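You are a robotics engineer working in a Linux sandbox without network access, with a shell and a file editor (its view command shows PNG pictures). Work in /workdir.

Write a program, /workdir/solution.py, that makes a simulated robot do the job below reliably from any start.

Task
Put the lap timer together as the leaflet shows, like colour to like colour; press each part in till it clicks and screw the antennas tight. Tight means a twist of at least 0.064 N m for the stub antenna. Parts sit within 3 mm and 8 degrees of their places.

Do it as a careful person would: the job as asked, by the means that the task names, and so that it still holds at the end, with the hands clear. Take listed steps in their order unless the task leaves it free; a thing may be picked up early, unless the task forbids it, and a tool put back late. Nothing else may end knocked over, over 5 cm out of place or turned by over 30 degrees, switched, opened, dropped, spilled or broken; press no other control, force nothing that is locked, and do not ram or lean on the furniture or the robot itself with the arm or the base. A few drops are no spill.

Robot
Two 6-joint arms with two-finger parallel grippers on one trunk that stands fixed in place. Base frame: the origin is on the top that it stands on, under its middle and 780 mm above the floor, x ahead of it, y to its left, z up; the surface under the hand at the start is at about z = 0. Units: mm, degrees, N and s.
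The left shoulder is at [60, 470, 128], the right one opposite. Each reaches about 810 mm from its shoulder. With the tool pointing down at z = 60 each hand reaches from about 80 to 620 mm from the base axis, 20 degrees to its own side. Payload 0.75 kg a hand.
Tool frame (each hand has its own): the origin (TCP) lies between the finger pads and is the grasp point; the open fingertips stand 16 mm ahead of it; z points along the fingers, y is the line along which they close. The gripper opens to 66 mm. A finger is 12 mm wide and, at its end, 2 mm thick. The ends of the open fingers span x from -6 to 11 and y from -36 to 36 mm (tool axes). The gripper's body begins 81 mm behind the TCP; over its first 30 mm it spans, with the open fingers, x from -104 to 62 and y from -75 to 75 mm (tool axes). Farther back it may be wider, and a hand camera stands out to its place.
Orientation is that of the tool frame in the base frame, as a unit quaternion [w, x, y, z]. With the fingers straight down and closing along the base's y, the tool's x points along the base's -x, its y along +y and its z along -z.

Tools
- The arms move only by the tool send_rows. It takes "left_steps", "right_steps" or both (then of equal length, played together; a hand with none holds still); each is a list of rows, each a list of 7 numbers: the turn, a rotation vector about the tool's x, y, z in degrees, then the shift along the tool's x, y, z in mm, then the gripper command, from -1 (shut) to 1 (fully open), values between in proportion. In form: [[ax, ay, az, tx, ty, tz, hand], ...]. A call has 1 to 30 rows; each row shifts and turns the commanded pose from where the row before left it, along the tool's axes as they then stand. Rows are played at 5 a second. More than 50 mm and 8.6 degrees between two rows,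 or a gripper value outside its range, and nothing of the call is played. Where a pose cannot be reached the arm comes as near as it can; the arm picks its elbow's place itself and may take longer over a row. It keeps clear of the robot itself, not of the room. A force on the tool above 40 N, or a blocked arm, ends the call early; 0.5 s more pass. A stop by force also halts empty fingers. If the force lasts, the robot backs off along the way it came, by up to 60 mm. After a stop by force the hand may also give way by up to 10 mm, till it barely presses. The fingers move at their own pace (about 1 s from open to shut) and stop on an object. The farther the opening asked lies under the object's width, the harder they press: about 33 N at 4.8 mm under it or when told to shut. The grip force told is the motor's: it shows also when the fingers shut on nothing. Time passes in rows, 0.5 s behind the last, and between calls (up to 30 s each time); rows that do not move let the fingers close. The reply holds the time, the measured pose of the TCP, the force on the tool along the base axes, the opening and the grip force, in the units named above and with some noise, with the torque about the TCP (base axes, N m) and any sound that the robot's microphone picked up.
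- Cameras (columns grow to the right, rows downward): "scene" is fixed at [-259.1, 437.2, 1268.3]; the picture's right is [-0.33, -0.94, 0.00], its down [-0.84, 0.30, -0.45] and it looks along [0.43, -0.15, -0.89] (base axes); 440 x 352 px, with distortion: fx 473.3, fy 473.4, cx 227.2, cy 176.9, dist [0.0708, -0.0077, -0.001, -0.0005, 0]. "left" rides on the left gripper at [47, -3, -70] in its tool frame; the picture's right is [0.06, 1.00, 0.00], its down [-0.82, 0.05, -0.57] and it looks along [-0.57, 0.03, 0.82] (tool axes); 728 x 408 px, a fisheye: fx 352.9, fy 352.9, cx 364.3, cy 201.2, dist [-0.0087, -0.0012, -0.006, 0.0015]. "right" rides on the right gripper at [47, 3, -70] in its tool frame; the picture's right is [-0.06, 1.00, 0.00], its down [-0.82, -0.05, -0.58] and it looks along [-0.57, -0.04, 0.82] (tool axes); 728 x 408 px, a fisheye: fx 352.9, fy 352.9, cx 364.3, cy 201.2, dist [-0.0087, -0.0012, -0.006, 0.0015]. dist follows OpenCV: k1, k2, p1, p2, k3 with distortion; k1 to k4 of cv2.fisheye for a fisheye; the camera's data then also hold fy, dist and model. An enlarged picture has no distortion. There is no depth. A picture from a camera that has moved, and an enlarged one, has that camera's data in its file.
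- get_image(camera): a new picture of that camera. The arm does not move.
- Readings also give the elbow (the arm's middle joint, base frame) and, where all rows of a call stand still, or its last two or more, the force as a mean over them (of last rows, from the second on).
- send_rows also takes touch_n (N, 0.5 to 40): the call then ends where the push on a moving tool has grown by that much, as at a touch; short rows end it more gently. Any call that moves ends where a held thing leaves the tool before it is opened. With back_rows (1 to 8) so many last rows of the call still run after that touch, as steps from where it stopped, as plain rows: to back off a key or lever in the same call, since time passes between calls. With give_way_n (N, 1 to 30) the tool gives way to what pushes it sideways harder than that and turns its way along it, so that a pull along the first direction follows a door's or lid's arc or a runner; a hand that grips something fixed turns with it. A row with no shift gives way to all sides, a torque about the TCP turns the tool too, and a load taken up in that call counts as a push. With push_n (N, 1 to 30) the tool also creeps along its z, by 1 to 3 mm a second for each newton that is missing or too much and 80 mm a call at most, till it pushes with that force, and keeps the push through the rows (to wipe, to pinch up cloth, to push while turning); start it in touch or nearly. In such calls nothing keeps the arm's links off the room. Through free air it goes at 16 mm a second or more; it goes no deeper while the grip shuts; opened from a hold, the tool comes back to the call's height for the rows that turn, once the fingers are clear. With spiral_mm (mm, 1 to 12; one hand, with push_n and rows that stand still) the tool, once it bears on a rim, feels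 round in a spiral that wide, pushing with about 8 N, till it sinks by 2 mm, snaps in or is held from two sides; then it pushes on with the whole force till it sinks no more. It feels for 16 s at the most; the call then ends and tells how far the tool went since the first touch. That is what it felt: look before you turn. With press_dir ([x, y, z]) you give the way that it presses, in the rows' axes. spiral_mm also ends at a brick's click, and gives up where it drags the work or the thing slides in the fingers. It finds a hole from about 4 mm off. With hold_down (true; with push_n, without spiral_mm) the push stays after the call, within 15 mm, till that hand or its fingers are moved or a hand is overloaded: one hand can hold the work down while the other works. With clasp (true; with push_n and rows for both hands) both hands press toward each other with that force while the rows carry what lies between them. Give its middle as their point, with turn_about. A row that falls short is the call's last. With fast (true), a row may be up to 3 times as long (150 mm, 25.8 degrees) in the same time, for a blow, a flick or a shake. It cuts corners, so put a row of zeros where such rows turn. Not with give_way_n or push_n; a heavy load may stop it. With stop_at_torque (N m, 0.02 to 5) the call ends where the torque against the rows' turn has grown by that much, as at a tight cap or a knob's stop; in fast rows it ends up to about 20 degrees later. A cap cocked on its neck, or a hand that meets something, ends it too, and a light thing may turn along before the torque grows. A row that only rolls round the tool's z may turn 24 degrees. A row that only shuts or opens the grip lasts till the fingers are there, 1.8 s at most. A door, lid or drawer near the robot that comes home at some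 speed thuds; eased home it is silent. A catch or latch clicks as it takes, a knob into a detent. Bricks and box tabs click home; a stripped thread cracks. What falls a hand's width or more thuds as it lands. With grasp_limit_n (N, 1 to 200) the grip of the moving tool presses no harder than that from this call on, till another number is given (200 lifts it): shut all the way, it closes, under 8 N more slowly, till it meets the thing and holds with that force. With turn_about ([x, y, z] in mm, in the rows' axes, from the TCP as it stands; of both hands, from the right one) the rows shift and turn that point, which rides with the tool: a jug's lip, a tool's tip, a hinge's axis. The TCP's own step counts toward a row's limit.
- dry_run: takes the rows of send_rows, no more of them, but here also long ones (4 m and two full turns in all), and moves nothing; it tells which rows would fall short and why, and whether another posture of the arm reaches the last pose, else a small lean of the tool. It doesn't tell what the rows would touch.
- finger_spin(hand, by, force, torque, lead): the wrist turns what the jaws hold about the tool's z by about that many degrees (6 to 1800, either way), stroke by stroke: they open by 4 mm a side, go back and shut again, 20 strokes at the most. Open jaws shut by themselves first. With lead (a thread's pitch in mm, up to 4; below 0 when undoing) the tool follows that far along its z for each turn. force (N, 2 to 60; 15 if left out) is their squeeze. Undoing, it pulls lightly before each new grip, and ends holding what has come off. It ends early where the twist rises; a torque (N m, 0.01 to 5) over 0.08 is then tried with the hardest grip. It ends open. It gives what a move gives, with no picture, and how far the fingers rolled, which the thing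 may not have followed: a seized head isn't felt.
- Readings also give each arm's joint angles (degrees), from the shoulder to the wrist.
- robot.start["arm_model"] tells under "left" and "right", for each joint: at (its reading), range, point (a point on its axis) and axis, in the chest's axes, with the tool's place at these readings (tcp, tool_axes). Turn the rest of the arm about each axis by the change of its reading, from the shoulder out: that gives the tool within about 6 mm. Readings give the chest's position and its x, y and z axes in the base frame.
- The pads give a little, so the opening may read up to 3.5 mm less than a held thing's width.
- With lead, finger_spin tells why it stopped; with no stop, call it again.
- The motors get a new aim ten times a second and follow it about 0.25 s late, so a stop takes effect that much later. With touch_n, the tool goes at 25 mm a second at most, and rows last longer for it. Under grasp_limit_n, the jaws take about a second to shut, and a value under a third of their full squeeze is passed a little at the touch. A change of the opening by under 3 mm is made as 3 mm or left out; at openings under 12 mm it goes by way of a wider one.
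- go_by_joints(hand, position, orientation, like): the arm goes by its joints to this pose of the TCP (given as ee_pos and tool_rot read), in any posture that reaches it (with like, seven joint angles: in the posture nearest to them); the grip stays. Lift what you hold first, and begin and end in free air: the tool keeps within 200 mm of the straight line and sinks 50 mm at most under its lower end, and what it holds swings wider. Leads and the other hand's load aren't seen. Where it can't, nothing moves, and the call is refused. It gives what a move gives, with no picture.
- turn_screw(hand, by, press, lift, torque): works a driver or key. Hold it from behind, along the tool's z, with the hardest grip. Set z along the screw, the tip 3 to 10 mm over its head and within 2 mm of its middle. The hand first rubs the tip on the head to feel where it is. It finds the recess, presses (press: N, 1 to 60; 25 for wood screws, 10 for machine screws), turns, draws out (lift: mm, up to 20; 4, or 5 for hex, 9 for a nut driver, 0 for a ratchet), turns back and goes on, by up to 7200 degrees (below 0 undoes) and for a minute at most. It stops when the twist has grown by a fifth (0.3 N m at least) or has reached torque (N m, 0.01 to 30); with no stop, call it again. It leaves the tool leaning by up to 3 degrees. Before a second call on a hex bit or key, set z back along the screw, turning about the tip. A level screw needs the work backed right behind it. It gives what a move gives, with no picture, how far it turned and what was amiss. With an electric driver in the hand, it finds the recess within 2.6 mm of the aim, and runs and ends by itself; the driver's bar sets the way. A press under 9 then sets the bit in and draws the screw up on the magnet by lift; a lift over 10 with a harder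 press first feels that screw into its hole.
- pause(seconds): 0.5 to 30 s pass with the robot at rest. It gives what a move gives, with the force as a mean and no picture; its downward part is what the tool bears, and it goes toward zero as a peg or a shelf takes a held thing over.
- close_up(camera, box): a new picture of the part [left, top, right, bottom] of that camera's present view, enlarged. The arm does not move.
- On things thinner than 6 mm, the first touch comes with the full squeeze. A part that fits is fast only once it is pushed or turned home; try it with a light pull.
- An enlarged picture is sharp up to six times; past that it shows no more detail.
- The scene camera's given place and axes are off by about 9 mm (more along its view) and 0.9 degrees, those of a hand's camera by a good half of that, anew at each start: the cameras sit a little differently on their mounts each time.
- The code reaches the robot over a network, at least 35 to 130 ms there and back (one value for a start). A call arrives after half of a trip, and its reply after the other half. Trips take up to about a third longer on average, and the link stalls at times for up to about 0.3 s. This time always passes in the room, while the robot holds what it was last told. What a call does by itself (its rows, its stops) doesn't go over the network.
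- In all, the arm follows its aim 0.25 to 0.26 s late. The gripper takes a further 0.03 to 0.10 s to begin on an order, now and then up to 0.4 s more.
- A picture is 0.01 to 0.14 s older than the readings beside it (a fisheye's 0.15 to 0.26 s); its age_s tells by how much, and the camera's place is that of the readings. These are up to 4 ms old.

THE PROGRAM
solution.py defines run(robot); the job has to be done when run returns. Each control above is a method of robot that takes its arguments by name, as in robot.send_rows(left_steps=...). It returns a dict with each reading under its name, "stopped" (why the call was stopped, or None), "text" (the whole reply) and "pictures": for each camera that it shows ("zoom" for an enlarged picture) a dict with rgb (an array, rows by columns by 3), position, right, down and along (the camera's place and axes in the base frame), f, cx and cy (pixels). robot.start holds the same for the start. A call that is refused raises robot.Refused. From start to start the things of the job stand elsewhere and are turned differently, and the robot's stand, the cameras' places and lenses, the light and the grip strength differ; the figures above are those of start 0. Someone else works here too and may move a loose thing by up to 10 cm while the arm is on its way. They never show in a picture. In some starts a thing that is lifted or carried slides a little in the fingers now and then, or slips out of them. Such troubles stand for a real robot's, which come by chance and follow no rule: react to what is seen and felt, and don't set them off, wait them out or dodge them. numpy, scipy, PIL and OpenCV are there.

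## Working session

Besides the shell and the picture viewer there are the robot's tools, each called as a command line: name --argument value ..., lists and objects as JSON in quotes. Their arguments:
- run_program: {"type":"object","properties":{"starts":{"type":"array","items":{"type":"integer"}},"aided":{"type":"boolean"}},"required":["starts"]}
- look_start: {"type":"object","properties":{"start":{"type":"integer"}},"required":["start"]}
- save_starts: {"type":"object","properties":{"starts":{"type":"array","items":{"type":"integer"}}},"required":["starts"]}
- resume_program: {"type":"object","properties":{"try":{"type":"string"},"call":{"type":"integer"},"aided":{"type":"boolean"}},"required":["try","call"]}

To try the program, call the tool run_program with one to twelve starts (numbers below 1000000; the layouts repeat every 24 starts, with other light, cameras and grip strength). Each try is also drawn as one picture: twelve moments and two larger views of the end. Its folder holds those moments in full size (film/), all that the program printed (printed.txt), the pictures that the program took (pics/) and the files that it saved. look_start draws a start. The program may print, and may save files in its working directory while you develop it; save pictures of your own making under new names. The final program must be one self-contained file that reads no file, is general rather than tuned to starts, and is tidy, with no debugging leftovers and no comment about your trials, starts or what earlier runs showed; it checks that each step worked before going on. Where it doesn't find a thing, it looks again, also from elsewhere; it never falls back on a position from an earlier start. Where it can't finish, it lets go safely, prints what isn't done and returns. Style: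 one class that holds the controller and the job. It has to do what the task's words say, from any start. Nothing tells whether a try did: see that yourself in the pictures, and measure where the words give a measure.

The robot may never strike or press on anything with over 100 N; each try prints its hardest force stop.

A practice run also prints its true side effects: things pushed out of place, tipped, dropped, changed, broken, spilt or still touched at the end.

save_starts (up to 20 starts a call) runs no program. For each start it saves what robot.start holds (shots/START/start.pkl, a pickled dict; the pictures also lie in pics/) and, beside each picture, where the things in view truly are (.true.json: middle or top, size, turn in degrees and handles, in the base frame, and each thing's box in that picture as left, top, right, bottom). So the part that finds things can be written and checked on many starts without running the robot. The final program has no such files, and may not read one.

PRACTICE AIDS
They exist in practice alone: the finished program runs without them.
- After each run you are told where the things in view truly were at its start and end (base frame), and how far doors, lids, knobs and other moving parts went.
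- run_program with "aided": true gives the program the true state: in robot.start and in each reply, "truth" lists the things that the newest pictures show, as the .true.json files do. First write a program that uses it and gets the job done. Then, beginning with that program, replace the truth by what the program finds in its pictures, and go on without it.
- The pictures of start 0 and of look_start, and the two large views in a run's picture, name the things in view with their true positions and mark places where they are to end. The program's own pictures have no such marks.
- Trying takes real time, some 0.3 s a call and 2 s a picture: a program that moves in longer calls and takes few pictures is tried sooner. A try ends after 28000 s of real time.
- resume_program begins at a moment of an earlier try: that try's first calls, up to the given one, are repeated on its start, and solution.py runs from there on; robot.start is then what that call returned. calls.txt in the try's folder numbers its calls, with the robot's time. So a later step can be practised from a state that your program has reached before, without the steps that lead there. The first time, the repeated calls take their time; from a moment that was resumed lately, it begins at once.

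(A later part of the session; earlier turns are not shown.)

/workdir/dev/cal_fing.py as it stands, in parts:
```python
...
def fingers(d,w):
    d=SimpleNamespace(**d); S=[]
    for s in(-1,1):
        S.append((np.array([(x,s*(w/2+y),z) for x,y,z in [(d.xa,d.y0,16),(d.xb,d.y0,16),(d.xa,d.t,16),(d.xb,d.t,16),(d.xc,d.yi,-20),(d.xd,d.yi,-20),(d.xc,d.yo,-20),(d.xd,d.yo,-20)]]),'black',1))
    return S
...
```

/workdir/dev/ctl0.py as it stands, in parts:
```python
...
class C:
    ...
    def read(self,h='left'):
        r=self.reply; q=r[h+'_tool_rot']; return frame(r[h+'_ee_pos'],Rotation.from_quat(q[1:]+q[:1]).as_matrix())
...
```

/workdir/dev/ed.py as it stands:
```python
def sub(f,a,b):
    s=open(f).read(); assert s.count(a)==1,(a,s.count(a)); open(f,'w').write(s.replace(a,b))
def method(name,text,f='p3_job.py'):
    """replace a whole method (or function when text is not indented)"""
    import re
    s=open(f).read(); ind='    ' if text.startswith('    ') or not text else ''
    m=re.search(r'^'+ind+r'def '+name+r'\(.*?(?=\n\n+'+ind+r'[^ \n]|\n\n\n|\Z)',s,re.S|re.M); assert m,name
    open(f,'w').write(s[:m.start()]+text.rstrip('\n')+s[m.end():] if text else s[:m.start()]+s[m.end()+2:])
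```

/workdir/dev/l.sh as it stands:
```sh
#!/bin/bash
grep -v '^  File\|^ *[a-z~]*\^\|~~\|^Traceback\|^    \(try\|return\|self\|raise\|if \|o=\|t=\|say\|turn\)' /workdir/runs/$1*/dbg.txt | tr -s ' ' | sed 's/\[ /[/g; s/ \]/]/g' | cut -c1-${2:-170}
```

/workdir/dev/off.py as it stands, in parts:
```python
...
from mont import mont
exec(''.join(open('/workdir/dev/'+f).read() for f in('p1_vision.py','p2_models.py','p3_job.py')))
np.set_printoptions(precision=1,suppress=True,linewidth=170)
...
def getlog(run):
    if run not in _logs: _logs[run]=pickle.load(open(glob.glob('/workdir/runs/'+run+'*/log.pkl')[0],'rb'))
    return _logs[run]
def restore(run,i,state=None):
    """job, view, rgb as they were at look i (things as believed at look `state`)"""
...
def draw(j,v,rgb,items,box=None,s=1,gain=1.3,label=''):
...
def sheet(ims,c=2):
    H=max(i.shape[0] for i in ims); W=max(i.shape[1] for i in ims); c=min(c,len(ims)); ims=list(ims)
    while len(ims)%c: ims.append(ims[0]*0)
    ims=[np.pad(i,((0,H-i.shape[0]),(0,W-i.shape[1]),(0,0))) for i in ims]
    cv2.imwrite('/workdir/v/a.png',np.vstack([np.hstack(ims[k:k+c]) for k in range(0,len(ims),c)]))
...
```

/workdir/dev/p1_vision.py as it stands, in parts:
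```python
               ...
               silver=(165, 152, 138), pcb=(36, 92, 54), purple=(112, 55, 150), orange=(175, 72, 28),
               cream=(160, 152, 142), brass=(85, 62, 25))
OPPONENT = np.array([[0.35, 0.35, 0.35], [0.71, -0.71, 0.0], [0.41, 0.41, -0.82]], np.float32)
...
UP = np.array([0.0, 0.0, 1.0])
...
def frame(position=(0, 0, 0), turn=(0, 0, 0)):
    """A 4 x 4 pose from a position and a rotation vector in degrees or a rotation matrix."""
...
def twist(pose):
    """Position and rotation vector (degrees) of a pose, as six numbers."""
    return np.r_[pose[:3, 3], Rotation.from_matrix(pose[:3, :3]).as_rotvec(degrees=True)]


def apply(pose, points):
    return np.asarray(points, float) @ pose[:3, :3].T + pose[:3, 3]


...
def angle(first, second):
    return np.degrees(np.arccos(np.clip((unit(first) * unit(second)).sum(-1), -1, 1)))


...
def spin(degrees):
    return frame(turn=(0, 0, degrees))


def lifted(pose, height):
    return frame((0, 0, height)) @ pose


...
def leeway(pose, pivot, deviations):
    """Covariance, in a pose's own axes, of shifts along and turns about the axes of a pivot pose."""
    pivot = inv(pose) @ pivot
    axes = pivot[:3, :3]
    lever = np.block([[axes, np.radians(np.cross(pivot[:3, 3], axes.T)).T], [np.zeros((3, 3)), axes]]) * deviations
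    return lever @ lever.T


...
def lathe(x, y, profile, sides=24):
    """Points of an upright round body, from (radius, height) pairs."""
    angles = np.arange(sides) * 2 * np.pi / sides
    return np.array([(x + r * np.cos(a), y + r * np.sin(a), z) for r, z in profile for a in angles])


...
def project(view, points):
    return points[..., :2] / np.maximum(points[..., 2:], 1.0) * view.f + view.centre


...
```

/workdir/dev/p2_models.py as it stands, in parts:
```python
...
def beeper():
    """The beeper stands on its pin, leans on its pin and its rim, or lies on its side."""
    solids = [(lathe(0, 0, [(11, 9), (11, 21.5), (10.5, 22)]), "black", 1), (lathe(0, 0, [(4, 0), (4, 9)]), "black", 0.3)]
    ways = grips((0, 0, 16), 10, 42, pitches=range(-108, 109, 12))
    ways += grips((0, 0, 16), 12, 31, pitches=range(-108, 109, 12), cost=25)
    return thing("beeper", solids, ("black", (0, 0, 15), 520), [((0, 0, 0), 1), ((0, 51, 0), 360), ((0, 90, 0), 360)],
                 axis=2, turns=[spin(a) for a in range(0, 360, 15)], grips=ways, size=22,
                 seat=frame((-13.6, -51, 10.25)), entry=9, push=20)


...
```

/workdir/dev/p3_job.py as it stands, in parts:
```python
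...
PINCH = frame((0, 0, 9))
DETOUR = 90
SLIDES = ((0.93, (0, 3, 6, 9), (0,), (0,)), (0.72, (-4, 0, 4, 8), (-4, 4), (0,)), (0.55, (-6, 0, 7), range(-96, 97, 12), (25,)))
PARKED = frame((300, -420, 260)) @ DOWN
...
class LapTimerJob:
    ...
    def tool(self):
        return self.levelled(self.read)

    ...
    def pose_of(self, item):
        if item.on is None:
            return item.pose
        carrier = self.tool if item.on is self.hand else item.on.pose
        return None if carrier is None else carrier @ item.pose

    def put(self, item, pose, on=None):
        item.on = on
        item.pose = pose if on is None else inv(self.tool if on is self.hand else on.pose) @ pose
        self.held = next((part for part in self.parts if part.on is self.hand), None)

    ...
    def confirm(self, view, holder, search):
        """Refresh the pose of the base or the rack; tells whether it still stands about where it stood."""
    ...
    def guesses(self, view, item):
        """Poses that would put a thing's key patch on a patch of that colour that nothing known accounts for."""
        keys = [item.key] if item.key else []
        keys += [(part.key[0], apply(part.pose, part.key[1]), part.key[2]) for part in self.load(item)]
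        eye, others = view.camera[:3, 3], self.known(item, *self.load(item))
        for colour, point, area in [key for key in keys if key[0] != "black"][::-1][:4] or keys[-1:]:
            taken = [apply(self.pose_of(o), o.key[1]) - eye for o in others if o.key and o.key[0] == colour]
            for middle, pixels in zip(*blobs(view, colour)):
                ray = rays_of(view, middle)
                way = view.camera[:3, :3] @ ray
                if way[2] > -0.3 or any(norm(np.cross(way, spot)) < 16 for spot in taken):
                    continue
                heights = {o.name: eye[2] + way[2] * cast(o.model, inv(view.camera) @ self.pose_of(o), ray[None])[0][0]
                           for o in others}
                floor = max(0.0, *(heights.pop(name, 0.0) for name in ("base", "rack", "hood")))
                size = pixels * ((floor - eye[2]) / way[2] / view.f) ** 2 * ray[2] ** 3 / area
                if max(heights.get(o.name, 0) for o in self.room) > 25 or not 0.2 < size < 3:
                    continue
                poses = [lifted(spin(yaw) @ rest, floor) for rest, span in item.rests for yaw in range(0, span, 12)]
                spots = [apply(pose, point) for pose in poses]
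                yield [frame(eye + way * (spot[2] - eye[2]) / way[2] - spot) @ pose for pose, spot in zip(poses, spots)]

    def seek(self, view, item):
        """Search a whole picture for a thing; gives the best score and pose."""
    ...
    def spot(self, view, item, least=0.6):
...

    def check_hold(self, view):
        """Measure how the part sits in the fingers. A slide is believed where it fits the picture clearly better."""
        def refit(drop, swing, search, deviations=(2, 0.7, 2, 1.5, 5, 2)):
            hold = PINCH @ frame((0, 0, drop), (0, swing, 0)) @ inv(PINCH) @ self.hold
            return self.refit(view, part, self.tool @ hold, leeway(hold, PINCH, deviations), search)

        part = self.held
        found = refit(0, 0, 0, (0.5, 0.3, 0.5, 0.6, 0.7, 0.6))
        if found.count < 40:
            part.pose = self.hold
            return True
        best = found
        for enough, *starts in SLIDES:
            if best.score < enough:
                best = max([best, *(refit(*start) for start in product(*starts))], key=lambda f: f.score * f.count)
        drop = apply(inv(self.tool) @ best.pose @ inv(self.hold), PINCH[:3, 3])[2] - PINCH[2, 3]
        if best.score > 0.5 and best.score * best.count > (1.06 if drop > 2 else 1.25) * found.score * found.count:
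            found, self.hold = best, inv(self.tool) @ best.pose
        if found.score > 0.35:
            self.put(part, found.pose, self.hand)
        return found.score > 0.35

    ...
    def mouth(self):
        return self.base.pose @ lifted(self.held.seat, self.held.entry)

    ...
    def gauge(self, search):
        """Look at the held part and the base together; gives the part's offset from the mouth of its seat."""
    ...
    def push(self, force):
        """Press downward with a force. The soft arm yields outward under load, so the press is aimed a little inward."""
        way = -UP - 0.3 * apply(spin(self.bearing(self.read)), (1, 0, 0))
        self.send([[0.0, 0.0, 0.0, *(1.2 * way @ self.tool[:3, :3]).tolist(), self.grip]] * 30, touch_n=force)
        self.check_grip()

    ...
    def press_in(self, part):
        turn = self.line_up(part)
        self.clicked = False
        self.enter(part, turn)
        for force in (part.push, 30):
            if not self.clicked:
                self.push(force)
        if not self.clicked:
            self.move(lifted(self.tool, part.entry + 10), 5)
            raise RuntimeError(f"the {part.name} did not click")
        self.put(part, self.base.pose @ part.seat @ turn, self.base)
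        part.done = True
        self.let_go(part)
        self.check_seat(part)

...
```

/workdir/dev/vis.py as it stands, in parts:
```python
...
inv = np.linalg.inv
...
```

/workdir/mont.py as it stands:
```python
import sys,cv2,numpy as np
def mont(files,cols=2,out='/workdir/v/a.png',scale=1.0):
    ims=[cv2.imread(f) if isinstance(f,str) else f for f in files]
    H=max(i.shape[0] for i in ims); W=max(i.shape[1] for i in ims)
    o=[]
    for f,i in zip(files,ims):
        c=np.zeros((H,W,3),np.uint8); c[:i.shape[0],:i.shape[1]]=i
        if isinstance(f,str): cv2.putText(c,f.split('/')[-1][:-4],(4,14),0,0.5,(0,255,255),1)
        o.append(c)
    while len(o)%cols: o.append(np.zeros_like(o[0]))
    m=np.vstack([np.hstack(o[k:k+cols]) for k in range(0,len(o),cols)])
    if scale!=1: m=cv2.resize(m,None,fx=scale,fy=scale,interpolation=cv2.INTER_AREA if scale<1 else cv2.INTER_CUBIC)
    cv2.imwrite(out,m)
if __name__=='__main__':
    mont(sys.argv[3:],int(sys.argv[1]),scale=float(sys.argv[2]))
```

View /workdir/v/a.png

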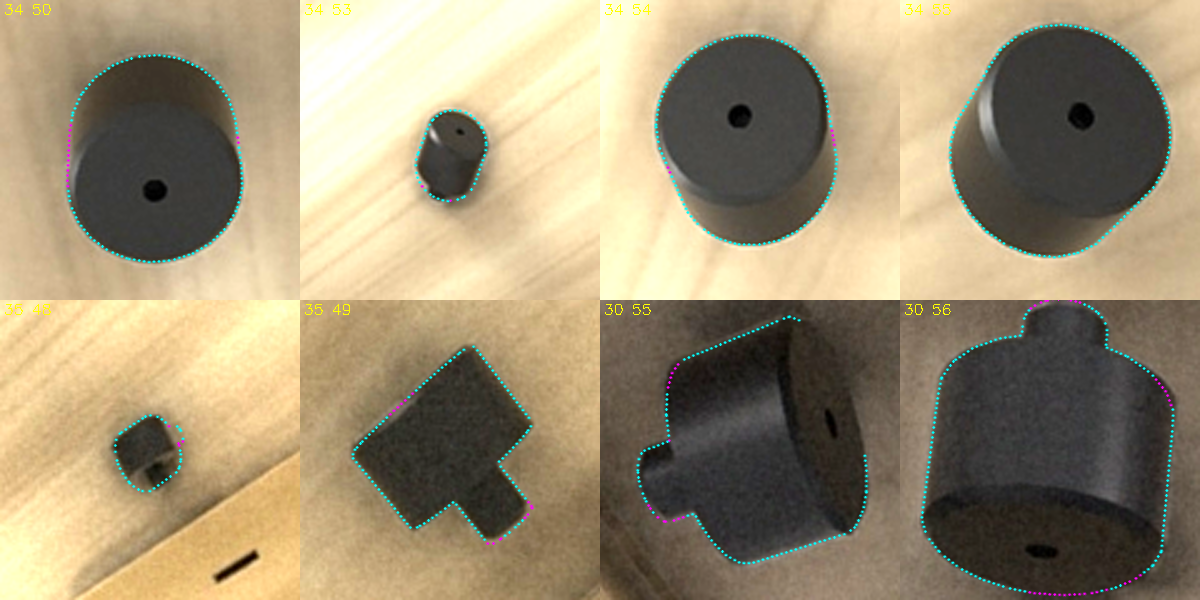

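```bash
cd /workdir/dev && python3 - <<'E'
from ed import *
sub('p1_vision.py','cream=(160, 152, 142), brass=(85, 62, 25))','cream=(160, 152, 142), brass=(85, 62, 25), vent=(8, 8, 8))')
sub('p2_models.py','''    solids = [(lathe(0, 0, [(11, 9), (11, 21.5), (10.5, 22)]), "black", 1), (lathe(0, 0, [(4, 0), (4, 9)]), "black", 0.3)]
''','''    solids = [(lathe(0, 0, [(11, 9), (11, 21), (10.2, 22)]), "black", 1),
              (lathe(0, 0, [(3.2, 0), (4, 1), (4, 9)]), "black", 0.6), (lathe(0, 0, [(1.4, 21.98), (1.4, 22.02)], 12), "vent", 2.5)]
''')
E
cat > t15.py <<'E'
from off import *
import re
ims=[]
for d in sorted(glob.glob('/workdir/runs/03[34]_start*')):
    run=d.split('/')[-1]; T=open(d+'/dbg.txt').read()
    m=re.search(r'===== beeper.*?(?====== cell|\Z)',T,re.S)
    if not m: continue
    ps=[int(x) for x in re.findall(r'p(\d+) seek beeper',m.group(0))][:3]
    for i in ps:
        j,v,rgb=restore(run,i); B=j.parts[5]
        if B.pose is not None: B.last_seen=B.pose
        B.pose=None; R=B.rests; out=[]
        for r in R:
            B.rests=[r]; s,p=j.seek(v,B); out.append('%.2f'%s)
        B.rests=R; s,p=j.seek(v,B)
        if p is None: print(run,i,'none'); continue
        print(run,i,'f%.0f'%v.f,out,'%.2f'%s,twist(p)[:3],'tilt %.0f'%angle(p[:3,2],UP))
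        j.put(B,p); c=project(v,apply(inv(v.camera)@p,(0,0,13))).astype(int); x,y=np.clip(c-55,0,v.size-110)
        ims.append(draw(j,v,rgb,[B],(x,y,110,110),1.8,1.9,'%s %d'%(run[-2:],i)))
sheet(ims,7)
E
python3 t15.py
```

```text
033_start24 49 f526 ['0.99', '0.64', '0.37'] 0.99 [150.9   2.1   0.3] tilt 1
033_start24 52 f254 ['0.50', '0.82', '0.87'] 0.87 [96.4 -9.4 10.7] tilt 91
033_start24 53 none
033_start31 49 f526 ['0.96', '0.46', '0.81'] 0.81 [420.4  83.3   9.5] tilt 84
033_start36 46 f526 ['0.91', '0.61', '0.51'] 0.91 [494.   55.1  -2.8] tilt 1
033_start46 58 f526 ['0.99', '0.55', '0.89'] 0.99 [560.7  87.2  -7.8] tilt 1
034_start25 49 f526 ['0.93', '0.73', '0.37'] 0.93 [159.1 -25.5  -5.6] tilt 4
034_start26 49 f526 ['0.87', '0.61', '0.48'] 0.87 [226.8  25.9   5.6] tilt 0
034_start27 46 f526 ['0.90', '0.65', '0.50'] 0.90 [176.3 228.   -0.4] tilt 1
034_start28 61 f526 ['1.00', '0.58', '0.45'] 1.00 [ 89.8 235.   -3.4] tilt 8
034_start28 67 f526 ['0.87', '0.61', '0.65'] 0.87 [ 91.4 239.2   0.3] tilt 2
034_start28 73 f526 ['0.86', '0.65', '0.63'] 0.86 [ 95.  235.1  -0.1] tilt 1
034_start29 49 f526 ['0.91', '0.73', '0.42'] 0.91 [224.1 280.4  -0.6] tilt 6
034_start30 55 f526 ['0.26', '0.62', '0.75'] 0.75 [250.3 181.5   5.9] tilt 88
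034_start30 59 none
034_start30 60 f254 ['0.44', '0.54', '0.82'] 0.82 [246.1 175.3   9.9] tilt 89
034_start32 46 f526 ['0.91', '0.64', '0.53'] 0.91 [240.4  15.3   5.1] tilt 0
034_start33 49 f526 ['0.92', '0.64', '0.48'] 0.92 [156.  238.2  -1.2] tilt 1
034_start34 50 f526 ['0.88', '0.60', '0.64'] 0.88 [158.8  76.3  -0.5] tilt 1
034_start34 53 f254 ['0.76', '0.92', '0.79'] 0.92 [128.9 126.3   3.2] tilt 50
034_start34 54 f526 ['0.58', '0.97', '0.49'] 0.97 [129.6 125.7   1.5] tilt 49
034_start35 47 none
034_start35 48 f254 ['0.69', '0.88', '0.90'] 0.90 [181.6  60.    9.4] tilt 89
034_start35 49 f526 ['0.24', '0.44', '0.94'] 0.94 [183.9  60.4   3.9] tilt 89
034_start37 49 f526 ['0.91', '0.66', '0.33'] 0.91 [150.8 -11.9  -0.3] tilt 0
034_start38 47 f526 ['0.95', '0.71', '0.38'] 0.95 [142.6  73.   -1.3] tilt 0
```

View /workdir/v/a.png

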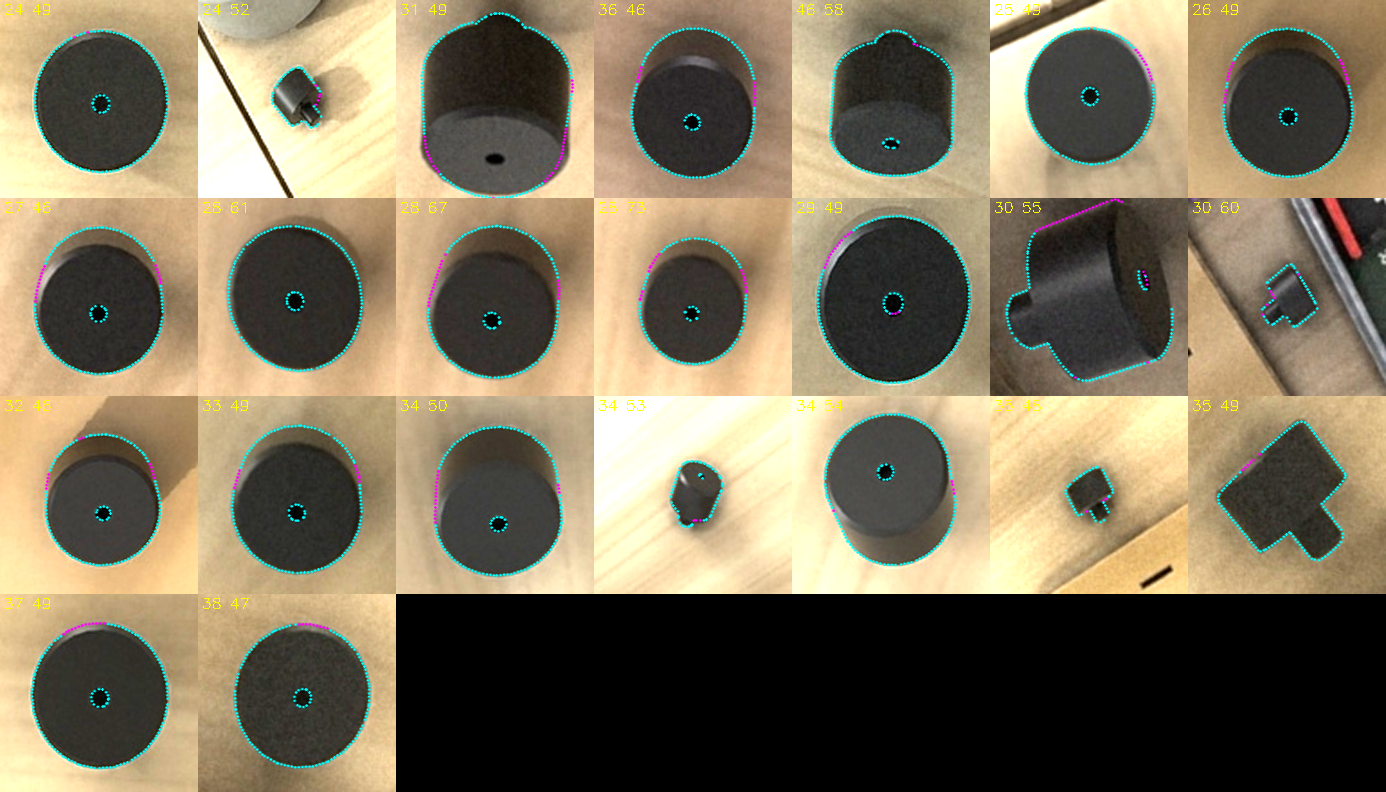

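```bash
cd /workdir/dev && python3 - <<'E'
from ed import *
sub('p3_job.py','''                poses = [lifted(spin(yaw) @ rest, floor) for rest, span in item.rests for yaw in range(0, span, 12)]
                spots = [apply(pose, point) for pose in poses]
                yield [frame(eye + way * (spot[2] - eye[2]) / way[2] - spot) @ pose for pose, spot in zip(poses, spots)]''','''                for rest, span in item.rests:
                    poses = [lifted(spin(yaw) @ rest, floor) for yaw in range(0, span, 12)]
                    spots = [apply(pose, point) for pose in poses]
                    yield [frame(eye + way * (spot[2] - eye[2]) / way[2] - spot) @ pose for pose, spot in zip(poses, spots)]''')
E
cat > mine.py <<'E'
import re,glob,sys,collections
import numpy as np
R=collections.defaultdict(list)
for d in sorted(glob.glob('/workdir/runs/'+sys.argv[1]+'_start*')):
    part=None; last=None; pend=None; snap=False
    for l in open(d+'/dbg.txt'):
        if l.startswith('====='): part=l.split()[1]; part='card' if 'card' in l else part; last=None
        m=re.search(r'miss \[(.*)\]',l)
        if m: last=np.array(m.group(1).split(),float)
        if 'before' in l and last is not None: pend=last; snap=False; z0=re.search(r'tool \[(.*?)\]',l).group(1).split()
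        if 'snap' in l: snap=True
        if 'pushed' in l and pend is not None:
            z1=re.search(r'tool \[(.*?)\]',l).group(1).split()
            R[part].append((round(pend[2],1),round(float(np.hypot(*pend[:2])),1),'' if snap else 'NO'+d[-2:])); pend=None; last=None
for k,v in R.items(): print(k,len(v),' '.join('%s/%s%s'%x for x in sorted(v,reverse=True)[:45]))
E
python3 mine.py '03[34]'
```

```text
card 66 -2.0/0.2 -2.0/0.2 -2.0/0.1 -2.1/2.3NO28 -2.1/0.8 -2.1/0.5 -2.1/0.4 -2.1/0.4 -2.1/0.4 -2.1/0.4 -2.1/0.3 -2.1/0.2 -2.1/0.1NO28 -2.1/0.1 -2.1/0.0 -2.2/0.6 -2.2/0.4 -2.2/0.3 -2.2/0.3 -2.2/0.3 -2.3/1.3 -2.3/0.4 -2.3/0.4 -2.3/0.3 -2.3/0.2 -2.3/0.2 -2.4/0.4 -2.4/0.2 -2.4/0.0 -2.5/0.6 -2.5/0.3 -2.5/0.2 -2.5/0.2 -2.5/0.1 -2.6/0.2 -2.6/0.2 -2.6/0.1 -2.7/0.6 -2.7/0.4 -2.7/0.3 -2.7/0.3 -2.7/0.2 -2.7/0.1 -2.7/0.0 -2.8/0.4
processor 16 -2.0/0.8 -2.0/0.2 -2.1/0.3 -2.2/0.3 -2.3/0.2 -2.3/0.1 -2.4/0.2 -2.4/0.0 -2.5/0.1 -2.5/0.1 -2.6/0.8 -2.7/1.1 -2.7/0.6 -2.9/0.6 -2.9/0.2 -5.7/0.9
beeper 11 -2.2/0.3 -2.3/0.6 -2.4/0.2 -2.5/0.5 -2.5/0.2 -2.8/0.4 -3.0/0.6 -3.1/0.6 -3.4/0.7 -4.2/0.6 -4.2/0.3
cell 16 -4.1/1.8 -4.3/2.1 -4.5/1.3 -4.6/1.3 -4.6/1.3 -5.1/1.6 -5.1/1.4 -5.2/1.3 -6.2/2.3 -6.2/0.9 -6.4/1.7 -6.5/0.9 -6.6/0.5 -6.7/0.6 -7.0/1.8 -9.0/1.8
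hood 7 -2.2/1.7NO25 -3.0/2.5 -3.2/0.5 -3.7/0.6 -4.0/0.9 -4.5/0.6 -4.6/2.0
antenna 20 -2.1/1.3NO46 -2.1/0.6NO26 -2.2/0.4NO31 -2.4/0.6NO46 -2.4/0.4NO27 -2.6/1.3NO38 -2.6/0.8NO38 -2.8/0.6NO27 -2.8/0.4NO31 -3.2/0.7NO38 -3.2/0.4NO31 -3.3/0.6NO27 -3.3/0.5NO26 -3.5/0.3NO46 -3.7/0.4NO38 -3.9/0.3NO31 -4.3/0.3NO46 -4.8/0.6NO26 -5.4/0.0NO27 -5.8/0.5NO26
```

```bash
cd /workdir/dev && for d in ../runs/03[34]_start*; do awk -v d=${d##*t} '/^=====/{p=$2" "$3} /SLID/{gsub(/ +/," "); print d,p,$0}' $d/dbg.txt; done | cut -c1-170; cat t12.py
```

```text
31 blue card  held 0.66 0.81/5 SLID[-1.4 0.8 2.2 -0.8 0.6 0.1] [ 8.1 1.3 -44.5 0.8 -11.6 -0.2] miss [ 0.3 -1.5 29.9]
31 processor #145  held 0.65 0.74/5 SLID[ 0.3 1.1 3. -0.3 -2.5 -0.2] [ 0.4 1.3 -44.1 0.3 -2.1 0.2] miss [ 0.9 0.1 -5.7]
31 beeper #171  held 0.76 0.97/5 SLID[ 1.2 1. -0.7 -0.5 0.1 0. ] [ -2.6 1.1 -24.7 0.6 0.1 45. ] miss [ 0.5 0.1 -2.5]
31 cell #218  held 0.60 0.78/5 SLID[ 2.1 1.1 -3.7 -0. -0.5 0.2] [-4.6 1.1 -8. -0.6 -0.6 89.8] miss [ 1. 3.1 17.7]
31 cell #262  held 0.55 0.68/13 SLID[ 0.8 1.1 -2.5 -0. -0.7 0.1] [ -2.9 1.1 -8.1 0.9 -0.9 -90.1] miss [ 0.3 -0.9 36. ]
31 hood #306  held 0.34 0.90/5 SLID[-2.7 0.8 2.9 -0.6 -0.7 0.4] [ 1. 1.4 -68.3 -0.4 -1.3 89.6] miss [-89.4 -7.4 49.6]
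31 antenna #351  held 0.58 0.84/5 SLID[-0.7 1.1 -1.8 -0.2 -0.3 0. ] [ -0.2 1.3 -66.7 0.1 -0.2 45. ] miss [ 0.4 -0.6 14.5]
36 blue card  held 0.85 0.92/5 SLID[-0.6 0. 2.5 -0.4 1.1 0. ] [ -1. 0.3 -45.3 0.4 1. -0. ] miss [-1.3 0.9 30.7]
36 beeper #159  held 0.00 0.81/5 SLID[-1.5 0.1 -3.4 -0.1 -2. 0. ] [ -3.2 0.1 -21.7 -1.2 9.6 -15. ] miss [ 4.4 0. 33.5]
36 hood #265  held 0.67 0.91/13 SLID[-0.1 -0.2 -0.3 1.2 -4.6 -0.8] [ 4.1 -1.3 -65. 2.4 -4.3 -89.1] miss [-92.6 -6.2 53.2]
46 red card  held 0.59 0.81/5 SLID[ 0.1 -0.4 -0.8 -1. 3.4 -0.6] [ -3.9 0.1 -41.8 1. 3.6 0.6] miss [-0.4 0.3 -1.3]
46 beeper #235  held 0.60 0.71/13 SLID[-1.1 0.1 2. -0.7 -0.4 0.5] [ -8.8 0.4 -24.7 -8.3 34.3 -29.3] miss [ 2.1 -2.4 13.6]
46 beeper #235  held 0.69 0.71/13 SLID[ 1.1 -0.2 -2.4 -0.2 3.9 0.2] [-10.9 0.3 -21.7 -9. 38.1 -29.2] miss [-0.7 0.4 -0.1]
46 antenna #659  held 0.40 0.71/13 SLID[1.4 0.1 1.9 0.5 0.8 0. ] [ -2.7 -0.4 -69.5 -0.2 1. 45. ] miss [-0.2 -4. 31.9]
46 antenna #780  held 0.36 0.86/5 SLID[ 1.7 -0.1 5.6 0.2 -1. 0. ] [ -1.9 -0.3 -71.4 -0.7 -0.8 60. ] miss [-4.3 -1.1 18.5]
25 red card  held 0.74 0.86/5 SLID[-1.3 0.3 3.5 0.6 1.8 0.2] [ 6.6 -0.1 -46.3 -0.7 -10.1 -0.1] miss [18.6 7.5 32.8]
25 hood #442  held 0.21 0.73/5 SLID[-1.6 -0.3 -1.7 1.2 7.1 0.3] [ -5.3 -1.5 -62.9 -6.6 4.7 -90.2] miss [-2.1 1.6 49.7]
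25 hood #548  held 0.56 0.73/13 SLID[-0.2 0.2 1. -1.4 -5.1 -0.4] [ -0.3 -0. -64.2 -1.5 1.7 -89.8] miss [ 0.8 -3.7 -1.5]
25 hood #651  held 0.19 0.73/5 SLID[-0.9 -0.2 -0.6 1.3 10.1 0.7] [ -9.1 -1.4 -62.7 -10.5 8.6 -90.2] miss [-0.9 4.5 50.5]
26 cell #222  held 0.75 0.88/5 SLID[ 1.5 -0. 2.3 -0. 2.6 -0.2] [ -2.2 -0. -13. 11.5 11.5 89.6] miss [-1.2 0. 27.4]
27 cell #199  held 0.60 0.75/5 SLID[ 1. -0. -3.7 0. 1.5 -0.1] [-1.5 -0. -6. 1. 1. 90.1] miss [-0.4 -0.5 8.4]
27 cell #239  held 0.54 0.70/13 SLID[ 1.1 -0. -1.4 0. 1.6 -0.1] [-2.8 -0. -9.3 0.9 0.9 90.1] miss [ 1.6 -0.8 14.1]
27 hood #282  held 0.24 0.75/5 SLID[-0.4 -0.1 -2.5 1. 7.7 0.3] [ -7.8 -1.1 -62.8 5.1 6.7 89.6] miss [-2.4 2.2 51.5]
27 hood #282  held 0.83 0.92/5 SLID[-0. -0.1 3.2 0.5 3.5 -0. ] [-11. -1.6 -65.5 7.5 9.9 89.4] miss [-2.1 3.1 19.2]
28 red card  held 0.09 0.64/64 SLID[-3.9 -0. -4.8 -1. 36.6 -0.4] [-10.9 0.5 -35. 1. 24.8 0.3] miss [-14.7 1.1 41.9]
28 yellow card  held 0.73 0.76/13 SLID[-1.1 0.2 2.4 0.5 5.2 -0.2] [ -2.3 -0.1 -44.1 -0.5 5.5 0.2] miss [-1.6 1.5 11.4]
28 yellow card  held 0.31 0.72/64 SLID[-4.2 -0.1 -4.2 -0.9 33.3 0.3] [-17. 0.4 -32.9 0.5 38.8 0.1] miss [-16.8 0.7 40.7]
32 green card  held 0.75 0.86/5 SLID[-1.6 0.4 1.4 0.4 2.4 -0.2] [ 6.1 0.2 -45.2 -0.3 -9. 0.3] miss [ 1.2 -0.8 6.2]
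32 processor #132  held 0.52 0.66/13 SLID[-0.4 0.3 4.1 0.1 2.7 0.1] [ -2.3 0.2 -44.3 -0.1 2.5 -0.1] miss [ 5.4 0.6 25.5]
33 beeper #168  held 0.35 1.00/5 SLID[-1.3 0.1 -1.9 0.1 0.1 0. ] [ 0.9 0. -24.1 -0.3 -0.1 75. ] miss [-0.4 1.2 -0.7]
34 green card  held 0.62 0.84/5 SLID[ 0.3 -0.4 0. -0.9 4.1 -0.5] [ -3.3 0.1 -42.7 0.9 4.1 0.5] miss [-0.3 0.1 -1.8]
35 green card  held 0.78 0.85/5 SLID[-1. 0.2 2.2 -0.6 1.2 0.2] [ -1.3 0.6 -44.5 0.6 1.1 -0.2] miss [ 2.5 -1.3 27.6]
38 green card  held 0.82 0.89/5 SLID[-1.4 0.2 2.8 0. 0.9 -0.4] [ 7.2 0.2 -44. 0. -10.7 0.4] miss [ 0.3 -2.6 27. ]
38 cell #248  held 0.51 0.84/5 SLID[ 3.1 -0. -2.3 -0. 0.9 -0.2] [ -3.5 -0. -8.8 -9.4 9.5 -89.5] miss [ 0. -1.4 -5.1]
38 cell #294  held 0.56 0.76/5 SLID[ 1.2 -0. -2. 0. 1.7 -0.3] [-2.1 -0. -9.3 1.3 1.3 90.3] miss [ 1.3 1.9 33.1]
from off import *
for run in ('023_start3','023_start22'):
  log=getlog(run); n=0
  for i,l in enumerate(log):
    if l['hold'] is None or not any(t[2]=='hand' for t in l['things']): continue
    j,v,rgb=restore(run,i); h=j.hold; t=time.time(); ok=j.check_hold(v); n+=1
    if j.hold is not h or not ok: print(run,i,j.held.name,ok,twist(inv(PINCH)@j.hold@inv(h)@PINCH),'%.1fs'%(time.time()-t))
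  print(n)
```

```bash
cd /workdir/dev && cat > e7.py <<'E'
from ed import *
f='p3_job.py'
method('check_hold','''    def check_hold(self, view):
        """Measure how the part sits in the fingers. A slide is believed where it fits the picture clearly better."""
        def refit(deviations, drop=0, swing=0, search=0):
            hold = frame(drop * self.tool[2, :3] * (-1, 0, -1)) @ PINCH @ frame(turn=(0, swing, 0)) @ inv(PINCH) @ self.hold
            return self.refit(view, part, self.tool @ hold, leeway(hold, PINCH, deviations), search)

        part = self.held
        found = refit(SNUG)
        if found.count < 40:
            part.pose = self.hold
            return True
        for enough, margin, deviations, *starts in SLIDES:
            if found.score < enough:
                best = max((refit(deviations, *start) for start in product(*starts)), key=lambda f: f.score * f.count)
                if best.score > 0.5 and best.score * best.count > margin * found.score * found.count:
                    found, self.hold = best, inv(self.tool) @ best.pose
        if found.score > 0.35:
            self.put(part, found.pose, self.hand)
        return found.score > 0.35''')
sub(f,'SLIDES = ((0.93, (0, 3, 6, 9), (0,), (0,)), (0.72, (-4, 0, 4, 8), (-4, 4), (0,)), (0.55, (-6, 0, 7), range(-96, 97, 12), (25,)))',
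'''SNUG, LOOSE = (0.5, 0.6, 0.5, 0.6, 0.7, 0.6), (2, 0.7, 2, 1.5, 5, 2)
SLIDES = ((0.93, 1.08, SNUG, (3, 5, 7, 9)), (0.75, 1.25, LOOSE, (-4, 0, 4, 8), (-4, 4)),
          (0.55, 1.25, LOOSE, (-6, 0, 7), range(-96, 97, 12), (25,)))''')
sub(f,'''        for force in (part.push, 30):
            if not self.clicked:
                self.push(force)
''','''        if not self.clicked:
            self.push(part.push)
        if not self.clicked and self.gauge(0)[2] < -3.5:
            self.push(30)
''')
E
python3 e7.py; cat > t16.py <<'E'
"""replay carries: the hold evolves by the present check_hold; prints the last miss before the hand let go"""
from off import *
import multiprocessing as mp
def go(run):
    log=getlog(run); out=[]; hold=None; prev=None
    for i,l in enumerate(log[:-1]):
        h=[t[0] for t in l['things'] if t[2]=='hand']
        if not h: hold=None; continue
        j,v,rgb=restore(run,i); j2,_,_=restore(run,i+1)
        if hold is None: hold=j.hold; s=''
        j.lean,j.rise=j2.lean,j2.rise; j.levels=[(j.read,j.lean,j.rise)]; j.hold=hold
        if j2.held: j.base.pose=j2.base.pose; v.camera=j.tool@j.mount
        else: j,v,rgb=restore(run,i); j.hold=hold; j.confirm(v,j.base,0)
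        ok=j.check_hold(v)
        if j.hold is not hold: s+=' p%d SLID%s'%(i,twist(inv(PINCH)@j.hold@inv(hold)@PINCH)[[0,1,2,4]]); hold=j.hold
        if not j2.held: out.append('%s %s miss %s%s%s'%(run[-2:],h[0][:6],(inv(j.mouth())@j.pose_of(j.held))[:3,3],s,'' if ok else ' FAIL'))
    return out
if __name__=='__main__':
    with mp.Pool(2) as P:
        for o in P.imap(go,[d.split('/')[-1] for a in sys.argv[1:] for d in sorted(glob.glob('/workdir/runs/'+a))]):
            for l in o:
                m=np.array(l.split('[')[1].split(']')[0].split(),float)
                if 'SLID' in l or 'FAIL' in l or (norm(m[:2])>0.8 or m[2]>-1.5) and 'cell' not in l and 'hood' not in l: print(' '.join(l.split()),flush=True)
E
export OMP_NUM_THREADS=1 OPENBLAS_NUM_THREADS=1; time python3 t16.py '03[34]_start*'
```

```text
24 red ca miss [-0.6 0.2 -2.1] p12 SLID[-0.5 -0.5 -2.4 1.6]
24 proces miss [-0.8 0.1 -2.9]
31 proces miss [ 0.8 0.1 -6. ] p47 SLID[ 0.1 1.1 3.3 -2. ]
31 cell miss [-2. 0.7 -4.4] p76 SLID[ 0.7 1.1 -2.4 -1.1]
31 hood miss [ 1.2 -0.2 -4.3] p88 SLID[-2.7 0.8 2.9 -0.7]
36 green miss [ 0.6 -1.2 -2.5]
36 blue c miss [ 0.6 -0.1 -2.1] p33 SLID[-0.6 0.1 2.6 0.8]
36 beeper miss [-1. 1.4 -1.9] p50 SLID[-1. 0.1 -4.7 2.5]
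36 hood miss [-2.4 0.8 -3.2] p79 SLID[-0.1 -0.2 -0.3 -4.6]
46 red ca miss [-0.5 0.4 -2.3] p14 SLID[ 0.5 -0.6 -1.7 3. ]
46 proces miss [ 0.7 0. -5.8] p56 SLID[ 0.9 0. 3.5 -0.9]
46 beeper miss [-1.5 0.7 -1.6] p63 SLID[ 0.4 -0. -1.3 4.8]
46 cell miss [-0.7 0.6 -6.3] p92 SLID[ 2.8 -0.1 -2.5 2.5]
46 antenn miss [ 1.6 -0.2 -3.1] p146 SLID[0.6 0.1 3.1 0.8]
46 antenn miss [ 0.2 0.2 -6.1] p173 SLID[ 0.6 0. 7.4 -0.2]
25 red ca miss [ 1.4 1.9 -2.8] p9 SLID[-1. 0.3 3. 0.2]
25 blue c miss [ 0.8 -0.6 -4. ] p39 SLID[-1.2 0. 2.1 0.7]
26 blue c miss [-0.2 0.2 -1.4] p35 SLID[ 1.2 -1. -4.7 -1.4] p38 SLID[-1. 0.4 1.8 0.4]
26 cell miss [-0.2 0.5 -6.7] p65 SLID[ 1.5 -0. 2.5 2. ]
27 cell miss [ 1.8 0.4 -6.8] p61 SLID[ 1. -0. -3.7 1.7]
27 cell miss [ 0.4 0.4 -6.8] p70 SLID[ 1.1 -0. -1.5 1.9]
27 hood miss [ 1.7 -0.2 -5. ] p79 SLID[-0.5 -0.2 0.9 11.1]
28 red ca miss [ 0.3 0.2 -4. ] p13 SLID[-3.6 -0.1 -5.2 36.2] p15 SLID[-1.3 0.2 2.1 3.3]
28 yellow miss [-1.2 -0.1 -3. ] p26 SLID[-3.7 0.2 -1.9 38. ]
28 proces miss [ 0.7 0. -5.5] p59 SLID[ 0.5 -0. 3.5 -0.3]
29 proces miss [-0.9 -0. -2.6]
32 green miss [ 0.7 -0.3 -0.4]
32 blue c miss [-0.7 -0. 0.3] p33 SLID[ 0.7 -0.7 -3.2 0.2]
32 proces miss [-0. -0. -2.5] p40 SLID[-0.6 0.3 4.1 0.4]
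33 beeper miss [-0.2 0.5 -1.6] p56 SLID[-0.7 0. -3.1 -0. ]
34 green miss [-0.6 0.3 -0.9] p31 SLID[ 1.2 -0.8 -1.4 2.9]
34 proces miss [-0.9 0.2 -2.1]
38 green miss [ 0.3 0.2 -1.9] p25 SLID[-1.3 0.2 2.7 0.4]
38 cell miss [ 0. -1.4 -5.1] p81 SLID[ 0.9 0.5 1.2 -1.7] p82 SLID[ 2.1 -0.5 -3.5 2.6]
38 cell miss [-0.6 1.1 -4.5] p90 SLID[ 1.2 -0. -2. 1.8]
38 antenn miss [-0.8 -0.1 -2.6]
38 antenn miss [-1.2 -0.4 -2.5]
real	6m31.797s
user	12m25.420s
sys	0m2.309s
```

```bash
cd /workdir/dev && cat > t17.py <<'E'
from off import *
ims=[]
for run,i in [('034_start26',35),('034_start32',33),('034_start28',22),('034_start28',23),('034_start25',9),('034_start38',25)]:
    j,v,rgb=restore(run,i); j2,_,_=restore(run,i+1)
    j.lean,j.rise=j2.lean,j2.rise; j.base.pose=j2.base.pose; v.camera=j.tool@j.mount
    p=j.held; f=j.refit(v,p,j.tool@j.hold,leeway(j.hold,PINCH,SNUG),0); j.put(p,f.pose,j.hand)
    c=project(v,apply(inv(v.camera)@f.pose,(0,0,25))).astype(int); x,y=np.clip(c-(110,110),0,v.size-220)
    ims.append(draw(j,v,rgb,[p],(x,y,220,220),2.2,1.5,'%s %d %.2f'%(run[-2:],i,f.score)))
sheet(ims,3)
E
python3 t17.py
```

```text
(no output)
```

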